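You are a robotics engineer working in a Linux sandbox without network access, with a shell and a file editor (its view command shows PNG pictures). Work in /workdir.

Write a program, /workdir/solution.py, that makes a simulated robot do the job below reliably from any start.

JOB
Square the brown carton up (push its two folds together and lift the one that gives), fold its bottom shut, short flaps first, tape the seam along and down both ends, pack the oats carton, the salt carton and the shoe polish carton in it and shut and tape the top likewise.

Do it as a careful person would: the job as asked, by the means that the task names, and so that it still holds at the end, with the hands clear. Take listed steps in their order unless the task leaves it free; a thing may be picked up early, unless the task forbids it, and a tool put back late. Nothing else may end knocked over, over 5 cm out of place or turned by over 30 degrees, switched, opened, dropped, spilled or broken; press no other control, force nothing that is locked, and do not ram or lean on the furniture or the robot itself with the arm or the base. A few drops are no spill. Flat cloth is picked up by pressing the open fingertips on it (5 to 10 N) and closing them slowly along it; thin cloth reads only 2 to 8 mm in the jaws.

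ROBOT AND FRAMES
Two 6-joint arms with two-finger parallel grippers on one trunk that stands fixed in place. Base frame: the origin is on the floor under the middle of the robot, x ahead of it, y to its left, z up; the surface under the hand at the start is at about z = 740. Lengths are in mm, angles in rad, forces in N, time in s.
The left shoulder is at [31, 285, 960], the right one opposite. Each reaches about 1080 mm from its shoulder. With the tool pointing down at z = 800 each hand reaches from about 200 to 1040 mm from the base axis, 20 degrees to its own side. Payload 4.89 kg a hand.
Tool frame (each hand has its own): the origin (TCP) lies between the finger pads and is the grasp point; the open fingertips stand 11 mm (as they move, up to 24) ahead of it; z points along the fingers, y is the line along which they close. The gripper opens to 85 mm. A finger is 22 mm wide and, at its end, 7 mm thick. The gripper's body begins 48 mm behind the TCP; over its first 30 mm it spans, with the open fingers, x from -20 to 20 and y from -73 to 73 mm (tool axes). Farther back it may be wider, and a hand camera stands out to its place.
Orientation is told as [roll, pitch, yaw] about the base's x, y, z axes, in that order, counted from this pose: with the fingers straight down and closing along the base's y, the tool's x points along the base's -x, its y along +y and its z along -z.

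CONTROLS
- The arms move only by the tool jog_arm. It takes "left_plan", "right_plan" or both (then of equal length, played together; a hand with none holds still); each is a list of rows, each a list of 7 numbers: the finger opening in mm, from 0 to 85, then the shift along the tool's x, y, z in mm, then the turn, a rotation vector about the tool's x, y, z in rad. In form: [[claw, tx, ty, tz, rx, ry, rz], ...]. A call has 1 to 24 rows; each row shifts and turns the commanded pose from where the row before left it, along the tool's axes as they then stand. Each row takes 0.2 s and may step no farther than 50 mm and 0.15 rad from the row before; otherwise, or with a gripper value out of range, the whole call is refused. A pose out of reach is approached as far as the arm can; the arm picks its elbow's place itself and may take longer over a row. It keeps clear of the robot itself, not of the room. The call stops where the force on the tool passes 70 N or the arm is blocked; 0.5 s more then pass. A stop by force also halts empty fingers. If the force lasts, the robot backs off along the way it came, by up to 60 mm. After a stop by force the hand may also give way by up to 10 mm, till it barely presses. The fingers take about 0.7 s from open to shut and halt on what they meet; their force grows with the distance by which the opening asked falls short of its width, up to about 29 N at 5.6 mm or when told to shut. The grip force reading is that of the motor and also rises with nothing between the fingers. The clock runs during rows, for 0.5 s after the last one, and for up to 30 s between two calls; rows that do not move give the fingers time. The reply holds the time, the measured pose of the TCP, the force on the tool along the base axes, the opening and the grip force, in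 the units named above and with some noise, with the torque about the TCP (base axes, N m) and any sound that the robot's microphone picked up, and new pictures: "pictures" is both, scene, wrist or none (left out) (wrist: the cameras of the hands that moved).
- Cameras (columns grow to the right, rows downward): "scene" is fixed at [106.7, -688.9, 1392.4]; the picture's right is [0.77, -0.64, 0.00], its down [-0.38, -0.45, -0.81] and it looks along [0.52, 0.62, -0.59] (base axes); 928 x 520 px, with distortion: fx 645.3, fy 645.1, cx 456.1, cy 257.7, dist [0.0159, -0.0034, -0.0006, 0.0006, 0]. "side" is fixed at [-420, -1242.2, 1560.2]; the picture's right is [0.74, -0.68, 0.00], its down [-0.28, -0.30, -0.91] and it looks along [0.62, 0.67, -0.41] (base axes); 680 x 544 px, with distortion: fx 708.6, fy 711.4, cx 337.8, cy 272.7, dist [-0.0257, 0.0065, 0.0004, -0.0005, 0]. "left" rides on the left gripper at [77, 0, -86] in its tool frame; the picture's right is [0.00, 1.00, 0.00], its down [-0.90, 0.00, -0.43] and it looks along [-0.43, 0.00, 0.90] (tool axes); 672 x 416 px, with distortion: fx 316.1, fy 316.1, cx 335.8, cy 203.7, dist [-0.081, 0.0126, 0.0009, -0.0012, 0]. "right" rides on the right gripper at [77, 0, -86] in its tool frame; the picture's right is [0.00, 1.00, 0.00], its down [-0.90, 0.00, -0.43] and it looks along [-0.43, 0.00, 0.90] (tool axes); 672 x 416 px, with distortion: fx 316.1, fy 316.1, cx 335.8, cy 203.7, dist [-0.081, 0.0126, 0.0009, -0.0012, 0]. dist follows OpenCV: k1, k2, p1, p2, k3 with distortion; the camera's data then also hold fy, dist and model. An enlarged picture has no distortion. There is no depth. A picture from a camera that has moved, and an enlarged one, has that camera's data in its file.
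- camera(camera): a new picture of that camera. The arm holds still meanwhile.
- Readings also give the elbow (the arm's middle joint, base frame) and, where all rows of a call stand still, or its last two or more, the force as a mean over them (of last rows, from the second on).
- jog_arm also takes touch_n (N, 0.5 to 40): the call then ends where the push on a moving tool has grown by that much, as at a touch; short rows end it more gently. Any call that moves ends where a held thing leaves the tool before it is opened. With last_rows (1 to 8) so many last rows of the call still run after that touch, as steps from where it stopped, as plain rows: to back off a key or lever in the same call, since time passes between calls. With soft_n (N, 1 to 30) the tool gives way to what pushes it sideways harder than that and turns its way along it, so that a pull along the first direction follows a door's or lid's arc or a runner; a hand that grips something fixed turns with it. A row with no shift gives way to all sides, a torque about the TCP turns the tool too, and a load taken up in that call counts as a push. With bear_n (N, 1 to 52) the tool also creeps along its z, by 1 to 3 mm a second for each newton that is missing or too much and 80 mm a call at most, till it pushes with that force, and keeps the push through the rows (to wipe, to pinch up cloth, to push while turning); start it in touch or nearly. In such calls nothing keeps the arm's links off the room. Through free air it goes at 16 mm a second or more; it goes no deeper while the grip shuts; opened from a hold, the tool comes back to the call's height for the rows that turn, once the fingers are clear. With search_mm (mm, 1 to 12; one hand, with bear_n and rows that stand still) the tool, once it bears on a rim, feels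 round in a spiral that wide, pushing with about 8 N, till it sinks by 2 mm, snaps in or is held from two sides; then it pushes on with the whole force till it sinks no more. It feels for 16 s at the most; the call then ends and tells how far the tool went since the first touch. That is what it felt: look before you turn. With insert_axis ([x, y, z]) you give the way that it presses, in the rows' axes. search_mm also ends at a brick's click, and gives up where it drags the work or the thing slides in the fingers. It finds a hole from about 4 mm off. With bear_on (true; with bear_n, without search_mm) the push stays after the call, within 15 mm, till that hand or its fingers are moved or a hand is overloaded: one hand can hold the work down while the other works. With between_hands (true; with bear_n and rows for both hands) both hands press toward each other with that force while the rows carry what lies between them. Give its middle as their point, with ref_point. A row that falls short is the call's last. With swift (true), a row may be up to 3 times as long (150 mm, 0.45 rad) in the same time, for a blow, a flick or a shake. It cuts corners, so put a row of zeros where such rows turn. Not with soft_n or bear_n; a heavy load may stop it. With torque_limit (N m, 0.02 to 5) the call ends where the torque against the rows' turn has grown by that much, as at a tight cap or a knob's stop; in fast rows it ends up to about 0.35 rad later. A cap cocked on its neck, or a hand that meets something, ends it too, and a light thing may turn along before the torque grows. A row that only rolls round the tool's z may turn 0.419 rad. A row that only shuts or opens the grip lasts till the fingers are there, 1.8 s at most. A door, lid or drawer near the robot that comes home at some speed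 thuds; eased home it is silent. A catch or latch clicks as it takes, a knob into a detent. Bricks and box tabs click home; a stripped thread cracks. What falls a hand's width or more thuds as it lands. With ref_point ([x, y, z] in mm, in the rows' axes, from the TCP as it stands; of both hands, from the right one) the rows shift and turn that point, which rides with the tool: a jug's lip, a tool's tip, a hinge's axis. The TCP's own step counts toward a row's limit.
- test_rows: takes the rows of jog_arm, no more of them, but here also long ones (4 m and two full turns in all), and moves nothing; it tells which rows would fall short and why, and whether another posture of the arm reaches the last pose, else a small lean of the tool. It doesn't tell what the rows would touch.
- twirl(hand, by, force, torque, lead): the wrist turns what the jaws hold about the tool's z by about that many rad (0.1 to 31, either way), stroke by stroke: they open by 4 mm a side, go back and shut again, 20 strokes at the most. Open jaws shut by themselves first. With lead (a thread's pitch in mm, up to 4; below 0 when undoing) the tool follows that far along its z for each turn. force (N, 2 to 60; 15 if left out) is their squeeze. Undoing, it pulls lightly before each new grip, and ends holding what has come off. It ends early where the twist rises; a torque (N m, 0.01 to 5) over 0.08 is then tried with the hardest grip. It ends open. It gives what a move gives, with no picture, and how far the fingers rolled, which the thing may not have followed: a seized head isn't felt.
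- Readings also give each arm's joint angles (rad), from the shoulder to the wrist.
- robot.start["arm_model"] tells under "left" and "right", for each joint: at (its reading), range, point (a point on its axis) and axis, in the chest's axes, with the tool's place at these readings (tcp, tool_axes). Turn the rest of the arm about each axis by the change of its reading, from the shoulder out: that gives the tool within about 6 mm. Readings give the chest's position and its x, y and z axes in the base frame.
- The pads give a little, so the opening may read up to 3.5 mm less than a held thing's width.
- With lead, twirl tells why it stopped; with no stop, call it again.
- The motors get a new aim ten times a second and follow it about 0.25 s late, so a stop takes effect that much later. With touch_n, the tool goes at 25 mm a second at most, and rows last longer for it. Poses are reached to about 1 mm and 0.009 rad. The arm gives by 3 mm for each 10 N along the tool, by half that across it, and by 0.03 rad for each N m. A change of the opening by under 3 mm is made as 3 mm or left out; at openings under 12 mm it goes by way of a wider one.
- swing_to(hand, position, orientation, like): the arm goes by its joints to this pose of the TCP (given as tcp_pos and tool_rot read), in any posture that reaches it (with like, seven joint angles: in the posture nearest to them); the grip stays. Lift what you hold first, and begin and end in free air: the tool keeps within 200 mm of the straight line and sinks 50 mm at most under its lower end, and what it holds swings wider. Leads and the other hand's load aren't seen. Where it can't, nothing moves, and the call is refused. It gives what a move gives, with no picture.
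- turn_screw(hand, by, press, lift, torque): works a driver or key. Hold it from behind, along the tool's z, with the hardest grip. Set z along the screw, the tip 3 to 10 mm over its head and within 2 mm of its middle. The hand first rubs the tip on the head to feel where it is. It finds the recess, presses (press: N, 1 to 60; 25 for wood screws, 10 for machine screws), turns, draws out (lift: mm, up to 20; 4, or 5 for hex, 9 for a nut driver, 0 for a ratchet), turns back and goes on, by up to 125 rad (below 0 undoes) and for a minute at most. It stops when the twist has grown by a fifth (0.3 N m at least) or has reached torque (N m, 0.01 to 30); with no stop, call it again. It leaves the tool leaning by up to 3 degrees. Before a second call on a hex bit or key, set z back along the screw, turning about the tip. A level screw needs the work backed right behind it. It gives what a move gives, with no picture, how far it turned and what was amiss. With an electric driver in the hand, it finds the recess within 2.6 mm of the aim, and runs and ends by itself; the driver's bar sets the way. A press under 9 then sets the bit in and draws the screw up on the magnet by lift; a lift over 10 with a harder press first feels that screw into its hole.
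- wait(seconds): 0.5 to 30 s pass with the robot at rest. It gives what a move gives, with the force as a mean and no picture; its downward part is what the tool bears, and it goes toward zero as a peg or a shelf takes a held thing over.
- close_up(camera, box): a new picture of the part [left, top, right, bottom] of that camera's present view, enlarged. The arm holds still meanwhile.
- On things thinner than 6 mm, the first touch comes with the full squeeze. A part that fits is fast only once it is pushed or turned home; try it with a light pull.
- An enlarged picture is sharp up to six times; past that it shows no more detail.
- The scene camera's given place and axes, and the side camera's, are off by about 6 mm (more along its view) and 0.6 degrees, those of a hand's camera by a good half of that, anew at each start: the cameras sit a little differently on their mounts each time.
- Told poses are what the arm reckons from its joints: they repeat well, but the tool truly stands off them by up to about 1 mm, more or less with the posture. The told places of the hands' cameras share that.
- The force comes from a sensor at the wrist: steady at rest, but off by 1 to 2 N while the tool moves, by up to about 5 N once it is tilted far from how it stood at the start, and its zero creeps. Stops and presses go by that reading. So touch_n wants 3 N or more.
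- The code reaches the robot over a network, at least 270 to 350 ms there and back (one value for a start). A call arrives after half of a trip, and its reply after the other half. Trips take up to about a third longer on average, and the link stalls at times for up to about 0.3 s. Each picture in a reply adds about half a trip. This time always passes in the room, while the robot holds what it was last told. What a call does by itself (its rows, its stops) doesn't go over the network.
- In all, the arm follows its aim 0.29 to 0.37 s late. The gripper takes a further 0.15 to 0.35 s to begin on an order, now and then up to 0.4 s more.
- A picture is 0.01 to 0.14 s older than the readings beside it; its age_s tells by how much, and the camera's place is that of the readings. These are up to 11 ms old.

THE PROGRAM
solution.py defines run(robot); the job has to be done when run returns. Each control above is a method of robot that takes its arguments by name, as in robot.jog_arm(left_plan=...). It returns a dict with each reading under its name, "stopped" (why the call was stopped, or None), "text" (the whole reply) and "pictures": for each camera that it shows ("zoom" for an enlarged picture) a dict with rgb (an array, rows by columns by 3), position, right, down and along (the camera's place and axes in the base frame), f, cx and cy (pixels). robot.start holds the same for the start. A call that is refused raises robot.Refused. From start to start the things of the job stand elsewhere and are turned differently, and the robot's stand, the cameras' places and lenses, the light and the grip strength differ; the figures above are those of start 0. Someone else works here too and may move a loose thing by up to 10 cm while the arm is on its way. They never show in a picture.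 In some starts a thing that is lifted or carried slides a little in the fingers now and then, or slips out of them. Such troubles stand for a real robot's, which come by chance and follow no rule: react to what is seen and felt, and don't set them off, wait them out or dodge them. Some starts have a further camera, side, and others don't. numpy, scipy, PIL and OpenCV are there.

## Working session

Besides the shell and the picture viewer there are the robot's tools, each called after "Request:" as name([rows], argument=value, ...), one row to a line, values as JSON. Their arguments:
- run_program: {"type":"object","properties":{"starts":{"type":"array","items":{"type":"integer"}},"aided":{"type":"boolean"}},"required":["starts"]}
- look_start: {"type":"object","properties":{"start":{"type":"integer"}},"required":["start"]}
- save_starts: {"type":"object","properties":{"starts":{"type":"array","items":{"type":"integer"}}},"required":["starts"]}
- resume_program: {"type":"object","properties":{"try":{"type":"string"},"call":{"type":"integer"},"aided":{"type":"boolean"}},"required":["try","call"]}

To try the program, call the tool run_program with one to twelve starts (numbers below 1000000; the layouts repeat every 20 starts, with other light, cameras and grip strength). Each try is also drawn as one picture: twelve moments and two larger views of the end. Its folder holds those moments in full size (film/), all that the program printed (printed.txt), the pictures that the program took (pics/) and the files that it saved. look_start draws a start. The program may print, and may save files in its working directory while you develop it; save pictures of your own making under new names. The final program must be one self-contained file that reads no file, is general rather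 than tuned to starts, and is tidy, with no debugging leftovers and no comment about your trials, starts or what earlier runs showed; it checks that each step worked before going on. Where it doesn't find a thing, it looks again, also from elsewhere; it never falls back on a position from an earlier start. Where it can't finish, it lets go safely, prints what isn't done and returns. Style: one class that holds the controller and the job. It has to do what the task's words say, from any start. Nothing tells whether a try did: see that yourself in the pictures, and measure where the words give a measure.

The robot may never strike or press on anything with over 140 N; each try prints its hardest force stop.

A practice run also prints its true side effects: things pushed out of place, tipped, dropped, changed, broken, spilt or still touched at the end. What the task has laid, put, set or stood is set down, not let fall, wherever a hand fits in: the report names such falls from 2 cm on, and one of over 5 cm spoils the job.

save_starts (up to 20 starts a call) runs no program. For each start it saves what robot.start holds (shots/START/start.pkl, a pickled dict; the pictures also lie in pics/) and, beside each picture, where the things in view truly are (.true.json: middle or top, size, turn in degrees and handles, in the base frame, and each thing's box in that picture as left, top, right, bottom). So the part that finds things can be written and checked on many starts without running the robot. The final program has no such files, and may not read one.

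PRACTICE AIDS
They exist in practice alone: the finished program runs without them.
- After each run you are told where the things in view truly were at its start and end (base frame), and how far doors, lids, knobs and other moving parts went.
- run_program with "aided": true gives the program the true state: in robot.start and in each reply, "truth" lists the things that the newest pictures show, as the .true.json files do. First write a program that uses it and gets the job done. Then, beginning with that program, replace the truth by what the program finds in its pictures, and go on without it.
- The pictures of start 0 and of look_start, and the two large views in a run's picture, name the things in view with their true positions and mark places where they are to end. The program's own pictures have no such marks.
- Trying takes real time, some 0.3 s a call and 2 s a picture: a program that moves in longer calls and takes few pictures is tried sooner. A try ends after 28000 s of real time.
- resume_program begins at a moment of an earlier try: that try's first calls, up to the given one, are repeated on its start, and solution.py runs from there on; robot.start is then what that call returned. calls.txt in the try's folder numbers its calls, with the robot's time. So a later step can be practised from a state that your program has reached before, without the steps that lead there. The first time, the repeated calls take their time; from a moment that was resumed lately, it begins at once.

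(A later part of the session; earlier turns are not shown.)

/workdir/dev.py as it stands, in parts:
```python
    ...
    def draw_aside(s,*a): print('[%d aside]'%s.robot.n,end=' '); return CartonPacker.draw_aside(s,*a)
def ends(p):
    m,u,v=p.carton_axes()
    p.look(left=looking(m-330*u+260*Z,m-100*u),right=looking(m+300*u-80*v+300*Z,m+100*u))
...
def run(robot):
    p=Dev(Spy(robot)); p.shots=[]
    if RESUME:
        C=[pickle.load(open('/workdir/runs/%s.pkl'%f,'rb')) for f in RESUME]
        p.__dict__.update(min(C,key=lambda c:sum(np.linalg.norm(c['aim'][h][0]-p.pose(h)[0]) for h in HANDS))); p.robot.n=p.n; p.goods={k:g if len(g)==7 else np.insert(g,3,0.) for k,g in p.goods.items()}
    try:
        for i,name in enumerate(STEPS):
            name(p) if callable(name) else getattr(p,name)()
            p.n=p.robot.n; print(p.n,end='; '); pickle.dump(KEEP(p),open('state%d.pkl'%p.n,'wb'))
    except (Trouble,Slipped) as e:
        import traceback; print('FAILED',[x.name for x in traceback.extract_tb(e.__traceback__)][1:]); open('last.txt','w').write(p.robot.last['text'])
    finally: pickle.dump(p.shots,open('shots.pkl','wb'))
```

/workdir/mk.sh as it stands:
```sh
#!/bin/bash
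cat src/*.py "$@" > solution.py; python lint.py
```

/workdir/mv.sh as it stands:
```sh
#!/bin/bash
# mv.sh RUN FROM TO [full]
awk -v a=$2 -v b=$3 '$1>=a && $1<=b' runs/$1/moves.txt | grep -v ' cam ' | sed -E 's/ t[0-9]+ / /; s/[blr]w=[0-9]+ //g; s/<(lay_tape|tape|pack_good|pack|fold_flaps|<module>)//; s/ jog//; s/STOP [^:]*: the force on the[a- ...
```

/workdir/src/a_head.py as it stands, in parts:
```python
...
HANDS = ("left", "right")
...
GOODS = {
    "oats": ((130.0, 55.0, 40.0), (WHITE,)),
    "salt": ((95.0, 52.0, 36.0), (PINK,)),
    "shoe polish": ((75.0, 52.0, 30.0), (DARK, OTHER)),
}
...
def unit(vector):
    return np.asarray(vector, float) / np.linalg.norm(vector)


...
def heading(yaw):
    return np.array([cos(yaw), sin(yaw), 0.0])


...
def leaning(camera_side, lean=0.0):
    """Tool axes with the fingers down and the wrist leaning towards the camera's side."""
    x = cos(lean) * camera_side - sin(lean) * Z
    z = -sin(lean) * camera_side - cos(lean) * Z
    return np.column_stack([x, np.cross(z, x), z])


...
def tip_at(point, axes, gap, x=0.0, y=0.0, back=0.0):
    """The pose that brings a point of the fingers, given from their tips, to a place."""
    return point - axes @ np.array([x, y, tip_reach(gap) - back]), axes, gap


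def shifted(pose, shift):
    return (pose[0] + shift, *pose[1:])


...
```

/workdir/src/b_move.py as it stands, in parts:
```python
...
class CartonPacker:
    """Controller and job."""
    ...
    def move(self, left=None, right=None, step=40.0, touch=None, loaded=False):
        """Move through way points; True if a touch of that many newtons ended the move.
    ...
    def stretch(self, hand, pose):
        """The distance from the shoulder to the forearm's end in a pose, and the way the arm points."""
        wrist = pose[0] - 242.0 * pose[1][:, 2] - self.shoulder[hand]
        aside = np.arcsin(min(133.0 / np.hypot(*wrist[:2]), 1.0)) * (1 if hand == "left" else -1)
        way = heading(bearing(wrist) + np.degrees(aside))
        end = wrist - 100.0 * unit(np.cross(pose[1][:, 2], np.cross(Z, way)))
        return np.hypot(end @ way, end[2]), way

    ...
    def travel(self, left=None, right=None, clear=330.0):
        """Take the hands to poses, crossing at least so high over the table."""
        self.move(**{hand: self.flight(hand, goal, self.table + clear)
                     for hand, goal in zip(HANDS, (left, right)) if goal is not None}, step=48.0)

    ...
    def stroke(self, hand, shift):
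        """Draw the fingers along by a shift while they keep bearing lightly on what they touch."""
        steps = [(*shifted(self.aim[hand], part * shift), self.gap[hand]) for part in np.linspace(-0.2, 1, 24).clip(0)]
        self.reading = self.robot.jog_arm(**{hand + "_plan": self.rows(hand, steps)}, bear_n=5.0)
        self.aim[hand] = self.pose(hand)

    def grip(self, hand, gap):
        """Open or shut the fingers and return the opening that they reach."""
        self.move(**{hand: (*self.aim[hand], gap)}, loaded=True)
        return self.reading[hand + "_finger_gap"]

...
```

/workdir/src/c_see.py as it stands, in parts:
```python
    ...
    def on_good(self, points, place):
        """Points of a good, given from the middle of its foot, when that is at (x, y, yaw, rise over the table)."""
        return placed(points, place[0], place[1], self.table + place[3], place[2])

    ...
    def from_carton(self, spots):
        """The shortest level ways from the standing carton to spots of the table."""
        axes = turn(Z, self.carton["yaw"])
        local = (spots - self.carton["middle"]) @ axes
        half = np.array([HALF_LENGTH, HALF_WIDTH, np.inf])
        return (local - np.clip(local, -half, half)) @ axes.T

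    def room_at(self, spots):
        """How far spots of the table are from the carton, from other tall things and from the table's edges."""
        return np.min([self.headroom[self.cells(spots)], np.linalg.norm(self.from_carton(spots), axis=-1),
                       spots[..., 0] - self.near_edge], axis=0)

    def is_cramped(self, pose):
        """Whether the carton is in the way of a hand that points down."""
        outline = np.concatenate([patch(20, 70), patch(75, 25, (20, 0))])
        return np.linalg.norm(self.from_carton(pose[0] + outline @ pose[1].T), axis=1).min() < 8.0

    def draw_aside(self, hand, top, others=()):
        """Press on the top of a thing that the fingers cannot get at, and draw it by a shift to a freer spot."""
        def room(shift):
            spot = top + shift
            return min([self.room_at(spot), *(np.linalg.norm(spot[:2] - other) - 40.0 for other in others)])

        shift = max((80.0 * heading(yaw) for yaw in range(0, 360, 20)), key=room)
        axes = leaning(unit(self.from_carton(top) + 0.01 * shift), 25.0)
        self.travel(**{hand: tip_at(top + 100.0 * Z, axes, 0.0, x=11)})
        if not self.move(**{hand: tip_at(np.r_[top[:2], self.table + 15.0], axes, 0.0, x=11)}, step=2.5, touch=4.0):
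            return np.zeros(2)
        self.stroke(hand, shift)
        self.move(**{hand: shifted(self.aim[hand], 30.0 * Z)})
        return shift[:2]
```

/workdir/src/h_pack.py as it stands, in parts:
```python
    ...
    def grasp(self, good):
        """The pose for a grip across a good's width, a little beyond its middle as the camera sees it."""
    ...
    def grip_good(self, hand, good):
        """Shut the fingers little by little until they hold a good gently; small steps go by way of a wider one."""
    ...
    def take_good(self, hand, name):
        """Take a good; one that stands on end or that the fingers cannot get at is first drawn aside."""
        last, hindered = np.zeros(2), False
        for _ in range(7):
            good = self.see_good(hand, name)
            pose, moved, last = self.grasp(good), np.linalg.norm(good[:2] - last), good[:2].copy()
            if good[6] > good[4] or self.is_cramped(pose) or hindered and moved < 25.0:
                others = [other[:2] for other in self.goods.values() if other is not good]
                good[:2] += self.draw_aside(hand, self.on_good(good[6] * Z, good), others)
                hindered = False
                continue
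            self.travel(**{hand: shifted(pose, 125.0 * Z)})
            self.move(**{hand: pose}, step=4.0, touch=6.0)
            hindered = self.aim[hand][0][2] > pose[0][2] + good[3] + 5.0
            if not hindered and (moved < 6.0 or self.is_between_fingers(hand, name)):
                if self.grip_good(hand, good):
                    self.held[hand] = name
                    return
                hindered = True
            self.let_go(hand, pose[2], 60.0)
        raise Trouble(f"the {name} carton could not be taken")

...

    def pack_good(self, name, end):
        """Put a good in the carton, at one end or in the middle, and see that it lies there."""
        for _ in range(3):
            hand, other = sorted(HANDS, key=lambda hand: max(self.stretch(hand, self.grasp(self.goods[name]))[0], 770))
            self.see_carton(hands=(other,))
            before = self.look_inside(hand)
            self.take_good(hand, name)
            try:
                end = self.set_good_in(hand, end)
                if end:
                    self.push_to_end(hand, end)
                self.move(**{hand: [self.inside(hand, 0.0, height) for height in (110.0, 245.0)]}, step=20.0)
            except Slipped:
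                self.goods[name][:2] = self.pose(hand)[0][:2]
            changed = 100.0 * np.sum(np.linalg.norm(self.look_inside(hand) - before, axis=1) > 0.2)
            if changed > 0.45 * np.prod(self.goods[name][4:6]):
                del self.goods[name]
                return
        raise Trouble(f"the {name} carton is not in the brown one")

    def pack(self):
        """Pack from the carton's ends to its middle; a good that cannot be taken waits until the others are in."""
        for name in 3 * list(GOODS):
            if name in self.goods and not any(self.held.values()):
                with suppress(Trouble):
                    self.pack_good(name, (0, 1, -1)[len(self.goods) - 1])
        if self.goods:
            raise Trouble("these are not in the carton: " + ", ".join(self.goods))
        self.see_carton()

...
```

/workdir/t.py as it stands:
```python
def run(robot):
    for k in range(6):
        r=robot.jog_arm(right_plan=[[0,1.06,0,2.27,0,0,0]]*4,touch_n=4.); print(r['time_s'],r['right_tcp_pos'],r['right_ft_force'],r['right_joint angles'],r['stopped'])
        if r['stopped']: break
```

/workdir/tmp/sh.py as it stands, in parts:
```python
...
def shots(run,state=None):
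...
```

```bash
cd /workdir; python - <<'E'
def sub(f,a,b):
    s=open(f).read(); assert s.count(a)==1,(f,a,s.count(a)); open(f,'w').write(s.replace(a,b))
s=open('src/c_see.py').read(); i=s.index('    def draw_aside(')
s=s[:i]+'''    def way_aside(self, spot, others, parts):
        """The level shift from a spot that has the most room at these parts of it, and tool axes for making it."""
        def room(shift):
            spots = spot + np.outer(parts, shift)
            return np.min([self.room_at(spots), *(np.linalg.norm(spots[:, :2] - at, axis=1) - 40.0 for at in others)])

        shift = max((80.0 * heading(yaw) for yaw in range(0, 360, 20)), key=room)
        return shift, leaning(unit(self.from_carton(spot) + 0.01 * shift), 25.0)

    def draw_aside(self, hand, top, others=()):
        """Press on the top of a thing that the fingers cannot get at, and draw it by a shift to a freer spot."""
        shift, axes = self.way_aside(top, others, [1.0])
        self.travel(**{hand: tip_at(top + 100.0 * Z, axes, 0.0, x=11)})
        if not self.move(**{hand: tip_at(np.r_[top[:2], self.table + 15.0], axes, 0.0, x=11)}, step=2.5, touch=4.0):
            return np.zeros(2)
        self.stroke(hand, shift)
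        self.move(**{hand: shifted(self.aim[hand], 30.0 * Z)})
        return shift[:2]

    def lay_down(self, hand, top, others):
        """Tip a good that stands on end over by its top; gives the shift by which it moves."""
        shift, axes = self.way_aside(top, others, [-0.7, 1.0])
        above, behind, beyond = (tip_at(top + part * shift + height * Z, axes, 0.0)
                                 for part, height in ((-0.7, 60.0), (-0.7, -20.0), (0.6, -20.0)))
        self.travel(**{hand: above})
        self.move(**{hand: [behind, beyond]}, step=5.0, touch=6.0)
        self.move(**{hand: shifted(self.aim[hand], 30.0 * Z)})
        return shift[:2]

'''
open('src/c_see.py','w').write(s)
sub('src/h_pack.py','''            if good[6] > good[4] or self.is_cramped(pose) or hindered and moved < 25.0:
                others = [other[:2] for other in self.goods.values() if other is not good]
                good[:2] += self.draw_aside(hand, self.on_good(good[6] * Z, good), others)
''','''            on_end = good[6] > good[4]
            if on_end or self.is_cramped(pose) or hindered and moved < 25.0:
                others = [other[:2] for other in self.goods.values() if other is not good]
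                good[:2] += (self.lay_down if on_end else self.draw_aside)(hand, self.on_good(good[6] * Z, good), others)
''')
sub('src/h_pack.py','''"""Take a good; one that stands on end or that the fingers cannot get at is first drawn aside."""''','''"""Take a good; it is first laid down if it stands on end, or drawn aside if the fingers cannot get at it."""''')
sub('src/h_pack.py','''    def pack_good(self, name, end):
        """Put a good in the carton, at one end or in the middle, and see that it lies there."""
        for _ in range(3):
            hand, other = sorted(HANDS, key=lambda hand: max(self.stretch(hand, self.grasp(self.goods[name]))[0], 770))
''','''    def pack_good(self, name, end, other_hand):
        """Put a good in the carton, at one end or in the middle, and see that it lies there."""
        for _ in range(3):
            pose = self.grasp(self.goods[name])
            hand, other = sorted(HANDS, key=lambda hand: max(self.stretch(hand, pose)[0], 770.0), reverse=other_hand)
''')
sub('src/h_pack.py','''        for name in 3 * list(GOODS):
            if name in self.goods and not any(self.held.values()):
                with suppress(Trouble):
                    self.pack_good(name, (0, 1, -1)[len(self.goods) - 1])
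''','''        for other_hand in (False, False, True, False):
            for name in list(self.goods):
                if not any(self.held.values()):
                    with suppress(Trouble):
                        self.pack_good(name, (0, 1, -1)[len(self.goods) - 1], other_hand)
''')
E
python - <<'E'
H=('left','right')
print(sorted(H,key=lambda h:1,reverse=True))
E
```

```text
['left', 'right']
```

```bash
cd /workdir; python - <<'E'
def sub(f,a,b):
    s=open(f).read(); assert s.count(a)==1,(f,a,s.count(a)); open(f,'w').write(s.replace(a,b))
sub('src/h_pack.py','''            hand, other = sorted(HANDS, key=lambda hand: max(self.stretch(hand, pose)[0], 770.0), reverse=other_hand)
''','''            hands = sorted(HANDS, key=lambda hand: max(self.stretch(hand, pose)[0], 770.0))
            hand, other = hands[::-1] if other_hand else hands
''')
sub('src/h_pack.py','''                good[:2] += (self.lay_down if on_end else self.draw_aside)(hand, self.on_good(good[6] * Z, good), others)
''','''                remedy = self.lay_down if on_end else self.draw_aside
                good[:2] += remedy(hand, self.on_good(good[6] * Z, good), others)
''')
sub('dev.py','''def ends(p):''','''    def lay_down(s,*a): print('[%d lay]'%s.robot.n,end=' '); return CartonPacker.lay_down(s,*a)
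def ends(p):''')
E
(cat tmp/t_gdrop3.py; echo "SEED=0; KINDS={'oats':'on','salt':'on','shoe polish':'wall'}") > t.py; ./mk.sh dev.py t.py
```

```text
(no output)
```

Request:
resume_program(try="055_start139", call=168, aided=true)

```text
start 139: the program ran to its end; ended at 963 s after 193 calls; force stops 1, the hardest at 80 N; side effects: order oats on the floor; order oats broken; order oats was dropped, not set down; oats carton was let fall 93 cm into its place; picture: runs/072_start139/film.png
truly, at the start (base frame, mm): brown carton middle [492.0, -179.0, 742.0], turned -71.0 degrees; oats carton middle [741.0, 93.0, 760.0], turned -122.0 degrees; brown carton inside top [450.0, -194.0, 828.0], turned -71.0 degrees; salt carton middle [520.0, 45.0, 758.0], turned -39.0 degrees; shoe polish carton middle [452.0, 145.0, 755.0], turned -16.0 degrees; brown carton back wall middle [548.0, -340.0, 752.0], turned to 178.0 degrees (shut 90.0, open 0.0); brown carton back top flap middle [637.0, -309.0, 752.0], turned to 0.0 degrees (shut 90.0, open 0.0); brown carton right wall middle [560.0, -373.0, 745.0], turned to 2.0 degrees (shut 90.0, open 0.0); brown carton right top flap middle [645.0, -343.0, 745.0], turned to -0.0 degrees (shut 90.0, open 0.0); seven tile middle [610.0, 360.0, 777.0], turned -90.0 degrees; brown carton back bottom flap middle [460.0, -371.0, 752.0], turned to 0.0 degrees (shut 90.0, open 0.0); brown carton right bottom flap middle [475.0, -402.0, 745.0], turned to -0.0 degrees (shut 90.0, open 0.0); eight tile middle [540.0, 360.0, 777.0], turned -90.0 degrees; brown carton front top flap middle [581.0, -148.0, 742.0], turned to 0.0 degrees (shut 90.0, open 0.0); six tile middle [610.0, 410.0, 777.0], turned -90.0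 degrees; brown carton left wall middle [481.0, -146.0, 749.0], turned to 2.0 degrees (shut 90.0, open 0.0)
truly, at the end (base frame, mm): brown carton middle [612.0, -128.0, 792.0], turned -45.0 degrees; oats carton middle [232.0, 148.0, 15.0], turned -103.0 degrees; brown carton inside top [550.0, -189.0, 748.0], turned -45.0 degrees; salt carton middle [494.0, -133.0, 765.0], turned -145.0 degrees; shoe polish carton middle [610.0, -247.0, 762.0], turned -127.0 degrees; brown carton left top flap middle [464.0, -103.0, 883.0], turned to 0.0 degrees (shut 90.0, open 0.0); brown carton back top flap middle [490.0, -251.0, 887.0], turned to 0.7 degrees (shut 90.0, open 0.0); brown carton front top flap middle [612.0, -128.0, 886.0], turned to -0.0 degrees (shut 90.0, open 0.0); brown carton left wall middle [464.0, -103.0, 793.0], turned to 89.7 degrees (shut 90.0, open 0.0); brown carton right top flap middle [637.0, -275.0, 883.0], turned to -0.0 degrees (shut 90.0, open 0.0); brown carton back wall middle [489.0, -251.0, 793.0], turned to 90.3 degrees (shut 90.0, open 0.0); brown carton left bottom flap middle [495.0, -134.0, 746.0], turned to 89.7 degrees (shut 90.0, open 0.0); brown carton back bottom flap middle [520.0, -221.0, 742.0], turned to 89.9 degrees (shut 90.0, open 0.0); brown carton front bottom flap middle [581.0, -158.0, 742.0], turned to 89.9 degrees (shut 90.0, open 0.0); brown carton right wall middle [637.0, -276.0, 793.0], turned to 89.7 degrees (shut 90.0, open 0.0); brown carton right bottom flap middle [606.0, -245.0, 746.0], turned to 89.7 degrees (shut 90.0, open 0.0)
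truly, parts that move: brown carton back wall turns from 90 (shut) to 0 (open) degrees: 178 at the start, 90.3 to 178 on the way, 90.3 at the end; brown carton back top flap turns from 90 (shut) to 0 (open) degrees: 0 at the start, 0 to 0.8 on the way, 0.7 at the end; brown carton right wall turns from 90 (shut) to 0 (open) degrees: 2 at the start, 2 to 89.7 on the way, 89.7 at the end; brown carton right top flap turns from 90 (shut) to 0 (open) degrees: -0 at the start, -0 to -0 on the way, -0 at the end; brown carton back bottom flap turns from 90 (shut) to 0 (open) degrees: 0 at the start, 0 to 89.9 on the way, 89.9 at the end; brown carton right bottom flap turns from 90 (shut) to 0 (open) degrees: -0 at the start, -0 to 89.7 on the way, 89.7 at the end; brown carton front top flap turns from 90 (shut) to 0 (open) degrees: 0 at the start, 0 to 0.4 on the way, -0 at the end; brown carton left wall turns from 90 (shut) to 0 (open) degrees: 2 at the start, 2 to 89.7 on the way, 89.7 at the end

192 on salt u25 v341 z18 t0 [192 set_good_in<pack_good: test] 
254 on oats u-465 v17 z-725 t0 [254 set_good_in<pack_good: test] [266 search<see_good: the oats carton was not found] 
296 wall shoe u-173 v81 z15 t0 [296 set_good_in<pack_good: test] [304 aside] [354 search<see_good: the oats carton was not found] [360 reach travel] [360 travel<look: a pose is out of reach] [361 travel<look: an arm was stopped: stopped in row 6 (left hand): the force on the tool passed its limit a] [361 pack<<module>: these are not in the carton: oats] FAILED ['pack']
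```

Request:
resume_program(try="055_start123", call=171, aided=true)

```text
start 123: the program ran to its end; ended at 944 s after 192 calls; force stops 0; side effects: none; picture: runs/073_start123/film.png
truly, at the start (base frame, mm): brown carton middle [529.0, -165.0, 742.0], turned -58.0 degrees; oats carton middle [839.0, 87.0, 760.0], turned 120.0 degrees; brown carton inside top [492.0, -189.0, 828.0], turned -58.0 degrees; salt carton middle [660.0, 174.0, 758.0], turned 149.0 degrees; shoe polish carton middle [675.0, 75.0, 755.0], turned -161.0 degrees; brown carton back wall middle [620.0, -308.0, 752.0], turned to 178.0 degrees (shut 90.0, open 0.0); brown carton back bottom flap middle [541.0, -359.0, 752.0], turned to 0.0 degrees (shut 90.0, open 0.0); brown carton left top flap middle [587.0, -87.0, 749.0], turned to 0.0 degrees (shut 90.0, open 0.0); brown carton right wall middle [639.0, -338.0, 745.0], turned to 2.0 degrees (shut 90.0, open 0.0); brown carton back top flap middle [699.0, -258.0, 752.0], turned to 0.0 degrees (shut 90.0, open 0.0); brown carton right bottom flap middle [563.0, -386.0, 745.0], turned to -0.0 degrees (shut 90.0, open 0.0); brown carton right top flap middle [715.0, -290.0, 745.0], turned to -0.0 degrees (shut 90.0, open 0.0); brown carton left wall middle [511.0, -135.0, 749.0], turned to 2.0 degrees (shut 90.0, open 0.0); brown carton front top flap middle [609.0, -115.0, 742.0], turned to 0.0 degrees (shut 90.0, open 0.0); brown carton front bottom flap middle [450.0, -215.0, 742.0], turned to 0.0 degrees (shut 90.0, open 0.0); brown carton left bottom flap middle [435.0, -183.0, 749.0], turned to 0.0 degrees (shut 90.0, open 0.0)
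truly, at the end (base frame, mm): brown carton middle [662.0, -118.0, 793.0], turned -45.0 degrees; oats carton middle [658.0, -240.0, 767.0], turned 52.0 degrees; brown carton inside top [601.0, -179.0, 748.0], turned -45.0 degrees; salt carton middle [539.0, -126.0, 765.0], turned -137.0 degrees; shoe polish carton middle [601.0, -182.0, 759.0], turned 46.0 degrees; brown carton left top flap middle [515.0, -94.0, 882.0], turned to 0.0 degrees (shut 90.0, open 0.0); brown carton back top flap middle [540.0, -241.0, 886.0], turned to 1.1 degrees (shut 90.0, open 0.0); brown carton front top flap middle [662.0, -118.0, 886.0], turned to -0.0 degrees (shut 90.0, open 0.0); brown carton right top flap middle [687.0, -266.0, 882.0], turned to -0.0 degrees (shut 90.0, open 0.0); brown carton left wall middle [515.0, -94.0, 793.0], turned to 89.6 degrees (shut 90.0, open 0.0); brown carton back wall middle [540.0, -241.0, 792.0], turned to 90.4 degrees (shut 90.0, open 0.0); brown carton left bottom flap middle [546.0, -124.0, 746.0], turned to 89.7 degrees (shut 90.0, open 0.0); brown carton right wall middle [687.0, -266.0, 793.0], turned to 89.6 degrees (shut 90.0, open 0.0)
truly, parts that move: brown carton back wall turns from 90 (shut) to 0 (open) degrees: 178 at the start, 50.7 to 178 on the way, 90.4 at the end; brown carton back bottom flap turns from 90 (shut) to 0 (open) degrees: 0 at the start, 0 to 90.3 on the way, 89.9 at the end; brown carton left top flap turns from 90 (shut) to 0 (open) degrees: 0 at the start, 0 to 0 on the way, 0 at the end; brown carton right wall turns from 90 (shut) to 0 (open) degrees: 2 at the start, 2 to 129.3 on the way, 89.6 at the end; brown carton back top flap turns from 90 (shut) to 0 (open) degrees: 0 at the start, -0.3 to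 1.4 on the way, 1.1 at the end; brown carton right bottom flap turns from 90 (shut) to 0 (open) degrees: -0 at the start, -0 to 97.8 on the way, 89.7 at the end; brown carton right top flap turns from 90 (shut) to 0 (open) degrees: -0 at the start, -0 to -0 on the way, -0 at the end; brown carton left wall turns from 90 (shut) to 0 (open) degrees: 2 at the start, 2 to 129.3 on the way, 89.6 at the end

192 on salt u41 v216 z18 t180 [192 set_good_in<pack_good: test] 
250 on oats u-138 v258 z50 t0 [250 set_good_in<pack_good: test] 
316 wall shoe u-104 v128 z15 t0 [316 set_good_in<pack_good: test] [324 aside] 363; 
 oats u81 v-5 z27 t0 | salt u-82 v-5 z25 t180 | shoe u0 v-2 z19 t0
363;
```

```bash
cd /workdir; ./mv.sh 072_start139 350 362 | cut -c1-230| sed 's/c\[[^]]*\]//; s/y-45.0//'; cat runs/072_start139/last.txt | head -30 | cut -c1-400
```

```text
351 travel<look | l[403 168 1028] F[-1. -0.4 -0.6] g85/0   
353 travel<look | l[369 146 1106] F[-1.3 0.8 -0.4] g85/0   
355 travel<look | l[395 -29 1157] F[-1.2 2.7 0.1] g85/0   
356 see upright [551.5 -191.1 792.7] y-45.1 sh91 [2.6 -5.5 -0.2 1.6] met 0.91 |   
357 travel<look_inside | r[532 -212 1017] F[-0.5 -0.9 0.5] g85/0   
358 travel<look_inside | r[537 -205 1009] F[-0.4 -0.2 0.2] g85/0   
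360 travel<look | r[469 -46 1075] F[38.2 -36.4 4.6] g85/0 REACH row 15 (row 15: the arm would meet the other arm; short by 9.0 mm and 0.087 rad)  y-4
361 travel<look | r[441 -102 1095] F[0.8 1.5 -0.7] g85/0 TOUCH [550.5 -189.5 793. ]  
time_s: 963.2
left_tcp_pos: [383.9, -44.7, 1160.0]
left_tool_rot: [0.021, -0.436, -0.777]
left_ft_force: [-2.9, 1.7, 0.9]
left_ft_torque: [-0.33, -0.3, -0.04]
left_finger_gap: 85.1
left_grip_force: 0.0
left_joint angles: [0.721, -0.075, 0.0, 1.766, 2.128, 1.567, -0.051]
left_elbow: [31.1, 436.0, 1384.0]
right_tcp_pos: [441.3, -101.9, 1095.2]
right_tool_rot: [-0.011, -0.073, -0.478]
right_ft_force: [0.8, 1.5, -0.7]
right_ft_torque: [-0.16, 0.05, -0.07]
right_finger_gap: 85.1
right_grip_force: 0.0
right_joint angles: [0.456, -0.035, 0.0, 1.737, 1.738, 1.635, 0.932]
right_elbow: [44.0, -420.0, 1385.1]
right joints allow a turn about the tool's z of: [2.094, -3.84]
chest position: [-0.2, -0.2, 960.0]
chest axes: [[1.0, -0.0004, 0.0001], [0.0004, 1.0, 0.0001], [-0.0001, -0.0001, 1.0]]
stops so far: 1, the hardest at 80 N
stopped in row 6 (left hand): the force on the tool passed its limit at 80 N (the readings are from after the stop) (hand on the other arm); the commanded pose is now the measured one
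```

```bash
cd /workdir; ./mv.sh 066_start135 326 344 | cut -c1-130| sed 's/c\[[^]]*\]//; s/y-45.0//'; cat tmp/sh.py | head -30; cd tmp; python - <<'E'
from sh import *
p,V=shots('055_start135','055_start135/state170.pkl')
print(p.shoulder)
for h in HANDS: print(h,p.stretch(h,(np.array([731,-142,767.]),leaning(heading(170))))[0])
E
```

```text
326 grip_good<take_good | l[642 -53 767] F[-0.4 0.4 0.8] g52/0   
327 grip_good<take_good | l[642 -53 767] F[-0.4 0.4 1. ] g52/8   
328 travel<set_good_in | l[728 -154 994] F[-1. -0.5 0.3] g52/8   @shoe[729 -140 981 89 1]
329 grip<set_good_in | l[728 -154 993] F[-0.1 0. 0.1] g85/0   heard=thud @shoe[731 -142 755 85 0]
330 wai set_good_in mean l[-0.1 0.4 0.3] r[0.5 0.9 -0.4] 
332 travel<look_inside | l[624 -273 1009] F[-0.8 0.4 0.8] g85/0   
334 travel<look | l[479 -100 1155] F[-1.4 -0.2 1.2] g85/0   
335 see upright [636.7 -260.2 793. ] y-45.1 sh90 [2.5 -3.9 -1.4 1.2] met 0.87 |   
336 travel<look_inside | r[617 -280 1016] F[0.2 0.3 -0.1] g85/0   
337 travel<look_inside | r[622 -274 1009] F[0.4 -0.1 0. ] g85/0   
339 travel<look | r[702 -182 1070] F[0.4 0.1 -0.3] g85/0   
340 travel<look | r[708 -173 1020] F[0.2 0.2 -0.1] g85/0   
342 travel<look | r[727 -182 1019] F[0.3 0.1 -0.2] g85/0   
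344 travel<draw_aside | r[732 -156 1070] F[0.9 -1.1 -0.3] g0/22   
"""offline: load shots.pkl of a run + a state pickle"""
import sys; sys.path[:0]=['/workdir/tmp']
from vt import *
def shots(run,state=None):
    D=pickle.load(open(f'/workdir/runs/{run}/shots.pkl','rb'))
    st=pickle.load(open('/workdir/shots/0/start.pkl','rb'))
    p=CartonPacker(Fake(st))
    if state: p.__dict__.update(pickle.load(open('/workdir/runs/'+state,'rb')))
    V={}
    for h,pic,rd,tr,n in D:
        p.reading=rd; v=p.read_picture(h,pic); v['rgb']=pic['rgb']; v['reading']=rd
        if isinstance(tr,dict): tr=tr['things']
        v['truth']={x['name']:x for x in tr or []}; V[n]=v
    return p,V
{'left': array([ 60.1, 420.2, 960. ]), 'right': array([  60.1, -419.8,  960. ])}
left 766.7185951110492
right 615.8087474216542
```

```bash
cd /workdir; python - <<'E'
def sub(f,a,b):
    s=open(f).read(); assert s.count(a)==1,(f,a,s.count(a)); open(f,'w').write(s.replace(a,b))
sub('src/h_pack.py','''            hands = sorted(HANDS, key=lambda hand: max(self.stretch(hand, pose)[0], 770.0))
            hand, other = hands[::-1] if other_hand else hands
''','''            hand, other = sorted(HANDS, key=lambda hand: max(self.stretch(hand, pose)[0], left_reach))
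''')
sub('src/h_pack.py','''    def pack_good(self, name, end, other_hand):
        """Put a good in the carton, at one end or in the middle, and see that it lies there."""
''','''    def pack_good(self, name, end, left_reach):
        """Put a good in the carton, at one end or in the middle, and see that it lies there.

        The left hand does it unless it would have to stretch beyond its given reach.
        """
''')
sub('src/h_pack.py','for other_hand in (False, False, True, False):','for left_reach in (770.0, 810.0, 770.0):')
sub('src/h_pack.py','len(self.goods) - 1], other_hand)','len(self.goods) - 1], left_reach)')
sub('dev.py',"p.goods={k:g if len(g)==7 else np.insert(g,3,0.) for k,g in p.goods.items()}","p.goods={k:p.goods[k] if len(p.goods[k])==7 else np.insert(p.goods[k],3,0.) for k in GOODS if k in p.goods}")
E
(cat tmp/t_gdrop3.py; echo "SEED=0; KINDS={'oats':'on','salt':'on','shoe polish':'wall'}") > t.py; ./mk.sh dev.py t.py
```

```text
(no output)
```

Request:
resume_program(try="067_start139", call=168, aided=true)

```text
start 139: the program ran to its end; ended at 1173 s after 275 calls; force stops 0; side effects: none; picture: runs/074_start139/film.png
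truly, at the start (base frame, mm): brown carton middle [492.0, -179.0, 742.0], turned -71.0 degrees; oats carton middle [741.0, 93.0, 760.0], turned -122.0 degrees; brown carton inside top [450.0, -194.0, 828.0], turned -71.0 degrees; salt carton middle [520.0, 45.0, 758.0], turned -39.0 degrees; shoe polish carton middle [452.0, 145.0, 755.0], turned -16.0 degrees; brown carton back wall middle [548.0, -340.0, 752.0], turned to 178.0 degrees (shut 90.0, open 0.0); brown carton back top flap middle [637.0, -309.0, 752.0], turned to 0.0 degrees (shut 90.0, open 0.0); brown carton right wall middle [560.0, -373.0, 745.0], turned to 2.0 degrees (shut 90.0, open 0.0); brown carton right top flap middle [645.0, -343.0, 745.0], turned to -0.0 degrees (shut 90.0, open 0.0); seven tile middle [610.0, 360.0, 777.0], turned -90.0 degrees; brown carton back bottom flap middle [460.0, -371.0, 752.0], turned to 0.0 degrees (shut 90.0, open 0.0); brown carton right bottom flap middle [475.0, -402.0, 745.0], turned to -0.0 degrees (shut 90.0, open 0.0); eight tile middle [540.0, 360.0, 777.0], turned -90.0 degrees; brown carton front top flap middle [581.0, -148.0, 742.0], turned to 0.0 degrees (shut 90.0, open 0.0); six tile middle [610.0, 410.0, 777.0], turned -90.0 degrees; brown carton left wall middle [481.0, -146.0, 749.0], turned to 2.0 degrees (shut 90.0, open 0.0)
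truly, at the end (base frame, mm): brown carton middle [612.0, -128.0, 793.0], turned -45.0 degrees; oats carton middle [489.0, -134.0, 767.0], turned 39.0 degrees; brown carton inside top [550.0, -189.0, 748.0], turned -45.0 degrees; salt carton middle [547.0, -195.0, 762.0], turned 46.0 degrees; shoe polish carton middle [611.0, -247.0, 762.0], turned -126.0 degrees; brown carton left top flap middle [464.0, -104.0, 883.0], turned to 0.0 degrees (shut 90.0, open 0.0); brown carton back top flap middle [490.0, -251.0, 886.0], turned to 0.7 degrees (shut 90.0, open 0.0); brown carton front top flap middle [612.0, -128.0, 887.0], turned to -0.3 degrees (shut 90.0, open 0.0); brown carton right top flap middle [637.0, -276.0, 883.0], turned to -0.0 degrees (shut 90.0, open 0.0); brown carton left wall middle [464.0, -104.0, 793.0], turned to 89.7 degrees (shut 90.0, open 0.0); brown carton back wall middle [489.0, -251.0, 792.0], turned to 90.3 degrees (shut 90.0, open 0.0); brown carton left bottom flap middle [495.0, -134.0, 746.0], turned to 89.7 degrees (shut 90.0, open 0.0); brown carton right wall middle [637.0, -276.0, 793.0], turned to 89.7 degrees (shut 90.0, open 0.0)
truly, parts that move: brown carton back wall turns from 90 (shut) to 0 (open) degrees: 178 at the start, 90.3 to 178 on the way, 90.3 at the end; brown carton back top flap turns from 90 (shut) to 0 (open) degrees: 0 at the start, 0 to 0.8 on the way, 0.7 at the end; brown carton right wall turns from 90 (shut) to 0 (open) degrees: 2 at the start, 2 to 89.7 on the way, 89.7 at the end; brown carton right top flap turns from 90 (shut) to 0 (open) degrees: -0 at the start, -0 to -0 on the way, -0 at the end; brown carton back bottom flap turns from 90 (shut) to 0 (open) degrees: 0 at the start, 0 to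 89.9 on the way, 89.9 at the end; brown carton right bottom flap turns from 90 (shut) to 0 (open) degrees: -0 at the start, -0 to 89.7 on the way, 89.7 at the end; brown carton front top flap turns from 90 (shut) to 0 (open) degrees: 0 at the start, -0.3 to 0.4 on the way, -0.3 at the end; brown carton left wall turns from 90 (shut) to 0 (open) degrees: 2 at the start, 2 to 89.7 on the way, 89.7 at the end

196 on oats u-252 v67 z20 t0 [196 set_good_in<pack_good: test] [211 aside] [268 grip_good<take_good: an arm was stopped again and again] 
300 wall shoe u-181 v37 z15 t0 [300 set_good_in<pack_good: test] [308 aside] [336 travel<set_good_in: a held thing left the fingers] 
403 on salt u-51 v123 z18 t0 [403 set_good_in<pack_good: test] [411 aside] 443; 
 oats u-84 v-4 z27 t0 | salt u0 v-8 z22 t0 | shoe u81 v0 z22 t0
443;
```

```bash
cd /workdir; (./mv.sh 074_start139 252 275; ./mv.sh 074_start139 320 338) | cut -c1-170| sed 's/c\[[^]]*\]//; s/y-45.0//'; for r in 066_start135 067_start139 073_start123; do grep grip_good runs/$r/moves.txt | grep -o " g[0-9]*/[0-9]*\( STOP\)\?" | tr -d '\n'; echo; done
```

```text
252 travel<look | l[500 67 1027] F[-1.2 0.4 -1.2] g85/0   
254 travel<take_good | l[530 38 891] F[-0.8 0.2 -1. ] g71/0   
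255 take_good | l[530 38 796] F[-0.8 0.5 -1.1] g71/0   
256 take_good | l[530 39 766] F[-1.1 0.7 -0.7] g71/0   
258 grip_good<take_good | l[530 39 766] F[-1. 0.7 -0.8] g64/0   
259 grip_good<take_good | l[530 39 766] F[-0.8 0.7 -0.7] g62/0   
260 grip_good<take_good | l[530 39 766] F[-1. 0.6 -0.7] g59/0   
261 grip_good<take_good | l[530 39 766] F[-1. 0.8 -1.1] g58/0   
262 grip_good<take_good | l[530 39 767] F[-0.8 0.4 -1. ] g55/1   
263 grip_good<take_good | l[530 39 767] F[-1.1 0.1 -0.9] g52/0   
264 grip_good<take_good | l[530 39 766] F[-1.3 0.1 -0.6] g52/4   
265 grip_good<take_good | l[530 39 766] F[-1.2 0.1 -0.5] g52/8 STOP row 2 (left hand): the held thing left the tool   
266 grip_good<take_good | l[530 39 766] F[-1.5 0.1 -0.3] g52/9 | r[395 -347 1156] F[0.5 -0.4 0.2] g85/0 STOP row 2 (left hand): the held thing left the tool c[550. -189.5
267 grip_good<take_good | l[530 39 766] F[-1.8 -0.1 -0.4] g52/9 | r[395 -347 1156] F[0.2 -0.4 0.4] g85/0 STOP row 2 (left hand): the held thing left the tool c[550. -189.
268 grip_good<take_good | l[530 39 766] F[-1.5 -0.2 -0.7] g52/9 | r[395 -347 1156] F[0.7 -0.4 0.3] g85/0 STOP row 2 (left hand): the held thing left the tool c[550. -189.
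269 travel<look | r[395 -347 1156] F[0.2 -0.3 0.2] g85/0   
270 see upright [553.5 -187.7 792.7] y-44.1 sh90 [0.3 -0.5 4.8 -4.2] met 0.97 |   
271 travel<look_inside | l[539 -202 1009] F[-0.9 -0.1 -0.1] g85/0   heard=thud @salt[522 24 758 -36 0]
273 travel<look | l[432 165 1018] F[-1.2 1.1 -0.6] g85/0   
275 travel<take_good | l[464 141 893] F[-1.4 0.5 -0.8] g71/0  
320 grip<let_go | l[415 16 767] F[-0.2 0. -0.3] g71/0   
321 let_go<take_good | l[414 16 828] F[-1.3 0.7 -0.4] g71/0   
322 travel<look | l[393 51 1019] F[-1.1 1. -0.6] g85/0   
324 travel<take_good | l[414 17 892] F[-0.4 1. -0.6] g71/0   
325 take_good | l[414 17 799] F[-0.7 0.7 -1.5] g71/0   
326 take_good | l[414 16 767] F[-0.7 1. -0.7] g71/0   
327 grip_good<take_good | l[414 16 767] F[-0.6 1.1 -1. ] g65/0   
328 grip_good<take_good | l[414 16 767] F[-0.6 1.2 -0.9] g62/0   
329 grip_good<take_good | l[414 16 767] F[-0.8 1.2 -0.7] g59/0   
330 grip_good<take_good | l[414 16 767] F[-0.9 0.9 -0.8] g57/0   
331 grip_good<take_good | l[414 16 767] F[-0.6 1. -0.5] g54/0   
332 grip_good<take_good | l[414 16 767] F[-0.6 1. -0.4] g52/0   
333 grip_good<take_good | l[414 16 767] F[-0.8 1. -0.7] g52/4   
334 grip_good<take_good | l[414 16 767] F[-0.7 0.7 -0.6] g52/8 STOP row 2 (left hand): the held thing left the tool   
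335 grip_good<take_good | l[414 16 767] F[-0.7 0.8 -0.6] g52/8 | r[395 -346 1156] F[0.3 -0.2 0.2] g85/0   
336 travel<set_good_in | l[414 16 985] F[-1. 0.6 -1. ] g48/0 STOP row 5 (left hand): the held thing left the tool   @shoe[429 9 755 -87 0]
337 travel<look_inside | l[540 -203 1008] F[-0.9 0.6 0. ] g85/0   
 g67/0 g65/0 g62/0 g60/0 g58/0 g55/0 g62/0 STOP g53/1 g85/0 g52/6 g51/8 STOP g51/9 g85/0 g68/0 g65/0 g63/0 g60/0 g58/0 g55/0 g53/3 g52/6 g52/5 STOP g51/9 g85/0 STOP g52/7 g85/0 STOP g52/7 g85/0 g50/16 STOP g51/10 g85/0 g65/0 g62/0 g60/0 g57/0 g55/0 g52/0 g52/17 g65/1 g62/1 g60/1 g59/1 g56/1 g54/0 g52/21 g65/0 g62/0 g59/0 g57/0 g55/0 g52/0 g52/8 g64/0 g62/0 g60/0 g57/0 g55/0 g53/4 g53/10
 g68/0 g65/0 g62/0 g60/0 g57/1 g55/0 g54/3 g53/4 g53/8 STOP g53/7 g85/0 STOP g53/7 g85/0 g52/8 STOP g52/9 g85/0 STOP g52/8 g85/0 g68/0 g65/0 g63/0 g60/0 g58/0 g55/0 g52/0 g50/0 g48/0 g45/0 g43/0 g40/0 g39/3 g38/6 STOP g38/7 g85/0 STOP g38/6 g85/0 g38/8 g65/0 g62/0 g60/0 g58/0 g55/1 g53/0 g52/4 g52/21 g65/0 g62/0 g60/0 g57/0 g55/0 g52/1 g52/5 g52/7 g52/8 g65/0 g62/0 g60/0 g58/0 g54/0 g52/0 g52/4 g52/8 STOP g52/9 g85/0 g65/0 g62/0 g59/0 g57/0 g54/0 g52/1 g52/4 g52/8 STOP g52/21 g85/0
 g64/0 g62/0 g59/0 g57/0 g54/0 g52/0 g52/17 g64/0 g63/0 g60/0 g57/0 g54/0 g52/1 g52/22 g68/0 g65/0 g63/0 g60/0 g57/0 g55/0 g55/0 STOP g53/0 g85/0 g50/5 g50/6 g50/9 g68/1 g66/1 g64/0 g61/1 g58/0 g56/1 g54/0 g52/4 g51/4 g50/8 g50/10 g64/0 g62/0 g60/0 g57/0 g55/0 g52/0 g52/5 g52/10 g64/0 g63/0 g59/0 g56/0 g54/0 g52/0 g52/7 g52/10
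```

```bash
cd /workdir; grep -n -A22 "def take_good" bak/src_055/h_pack.py; for r in runs/055_*; do grep "take_good" $r/moves.txt | grep "grip<" | grep -o " g[0-9]*/[0-9]*\( STOP\)\?" | tr -d '\n'; echo; done
```

```text
32:    def take_good(self, hand, name):
33-        last, blocked = np.zeros(2), False
34-        for _ in range(6):
35-            good = self.see_good(hand, name)
36-            pose, unmoved, last = self.grasp(good), np.linalg.norm(good[:2] - last) < 6.0, good[:2].copy()
37-            if self.is_cramped(pose) or blocked and unmoved:
38-                others = [other[:2] for other in self.goods.values() if other is not good]
39-                good[:2] += self.draw_aside(hand, np.r_[good[:2], self.table + good[5]], others)
40-                continue
41-            self.travel(**{hand: shifted(pose, 60.0 * Z)})
42-            blocked = self.move(**{hand: pose}, step=4.0, touch=6.0)
43-            if not blocked and (unmoved or self.is_between_fingers(hand, good)) and self.grip_good(hand, good):
44-                self.held[hand] = name
45-                return
46-            self.let_go(hand, pose[2], 60.0)
47-        raise Trouble(f"the {name} carton could not be taken")
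48-
49-    def inside(self, hand, along, height, across=-20.0):
50-        """A hand in the open carton, so high over its floor; it leans where it would not reach."""
51-        middle, u, v = self.carton_axes()
52-        spot = np.r_[middle[:2], self.table + FLOOR + height] + along * u + across * v
53-        lean = np.clip(self.stretch(hand, (spot, leaning(v)))[0] - 795.0, 0.0, 80.0) / 4
54-        return self.within_reach(hand, (spot, turn(v, -lean) @ leaning(v)), 812.0)
```

```bash
cd /workdir; grep -n -A12 "def grip_good" bak/src_055/h_pack.py; for r in runs/055_* runs/06[234]_*; do echo -n "$r "; grep "grip_good" $r/moves.txt | grep -o " g[0-9]*/[0-9]*\( STOP\)\?" | tr -d '\n' | cut -c1-420; echo; done
```

```text
24:    def grip_good(self, hand, good):
25-        """Grip a good gently, across its width or, if it lies on its side, across its height."""
26-        for span in good[4:]:
27-            gap = self.grip(hand, span - 5.0)
28-            if self.reading[hand + "_grip_force"] > 4.0:
29-                return gap < span + 3.0
30-        return False
31-
32-    def take_good(self, hand, name):
33-        last, blocked = np.zeros(2), False
34-        for _ in range(6):
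35-            good = self.see_good(hand, name)
36-            pose, unmoved, last = self.grasp(good), np.linalg.norm(good[:2] - last) < 6.0, good[:2].copy()
runs/055_start120  g52/8 g52/22 g52/21

runs/055_start123  g53/7 g52/21 g52/18

runs/055_start127  g52/11 g52/21 g51/23

runs/055_start130  g53/8 g53/20 g52/14

runs/055_start135  g52/9 g52/21 g52/22

runs/055_start139  g53/6 g52/21 g52/10

runs/062_start120  g65/0 g62/0 g59/0 g56/0 g54/3 g52/10 g70/16

runs/063_start127  g65/0 g62/0 g59/0 g56/0 g56/0 g51/4 g50/14 g65/0 g62/0 g59/0 g56/0 g53/0 g51/4 g50/14 g65/0 g62/0 g59/0 g56/0 g53/0 g50/0 g47/0 g44/0 g41/0 g37/0 g36/3 g35/16 g65/0 g62/0 g59/0 g56/0 g53/0 g50/0 g47/0 g44/0 g41/0 g38/0 g36/4 g35/1 STOP g34/8 g85/0 g65/0 g62/0 g59/0 g56/0 g53/0 g50/0 g47/0 g44/0 g41/0 g38/0 g36/1 g34/11 g62/0 g59/0 g56/0 g53/0 g52/20 g62/0 g59/0 g56/0 g53/0 g50/0 g47/0 g44/0 g42/0 g38/0 g36/2 g36/20 

runs/064_start135  g65/0 g62/0 g59/0 g56/0 g54/5 g52/11 g65/0 g62/0 g59/0 g56/0 g53/0 g53/21 g65/0 g62/0 g59/0 g56/0 g54/0 g51/14
```

```bash
cd /workdir; python - <<'E'
s=open('src/h_pack.py').read(); i=s.index('    def grip_good('); j=s.index('    def take_good(')
s=s[:i]+'''    def grip_good(self, hand, good):
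        """Grip a good gently, across its width or else its height; the fingers feel ahead, as it may lie askew."""
        def force_at(gap):
            self.grip(hand, gap)
            return self.reading[hand + "_grip_force"]

        for span in np.sort(good[4:])[1::-1]:
            if any(force_at(gap) > 3.0 for gap in np.arange(self.gap[hand] - 3.0, span + 3.0, -3.0)):
                break
            if force_at(span - 5.0) > 4.0:
                return True
        return False

'''+s[j:]
open('src/h_pack.py','w').write(s)
E
(cat tmp/t_gdrop3.py; echo "SEED=3; KINDS={'oats':'on','salt':'on','shoe polish':'wall'}") > t.py; ./mk.sh dev.py t.py
```

```text
(no output)
```

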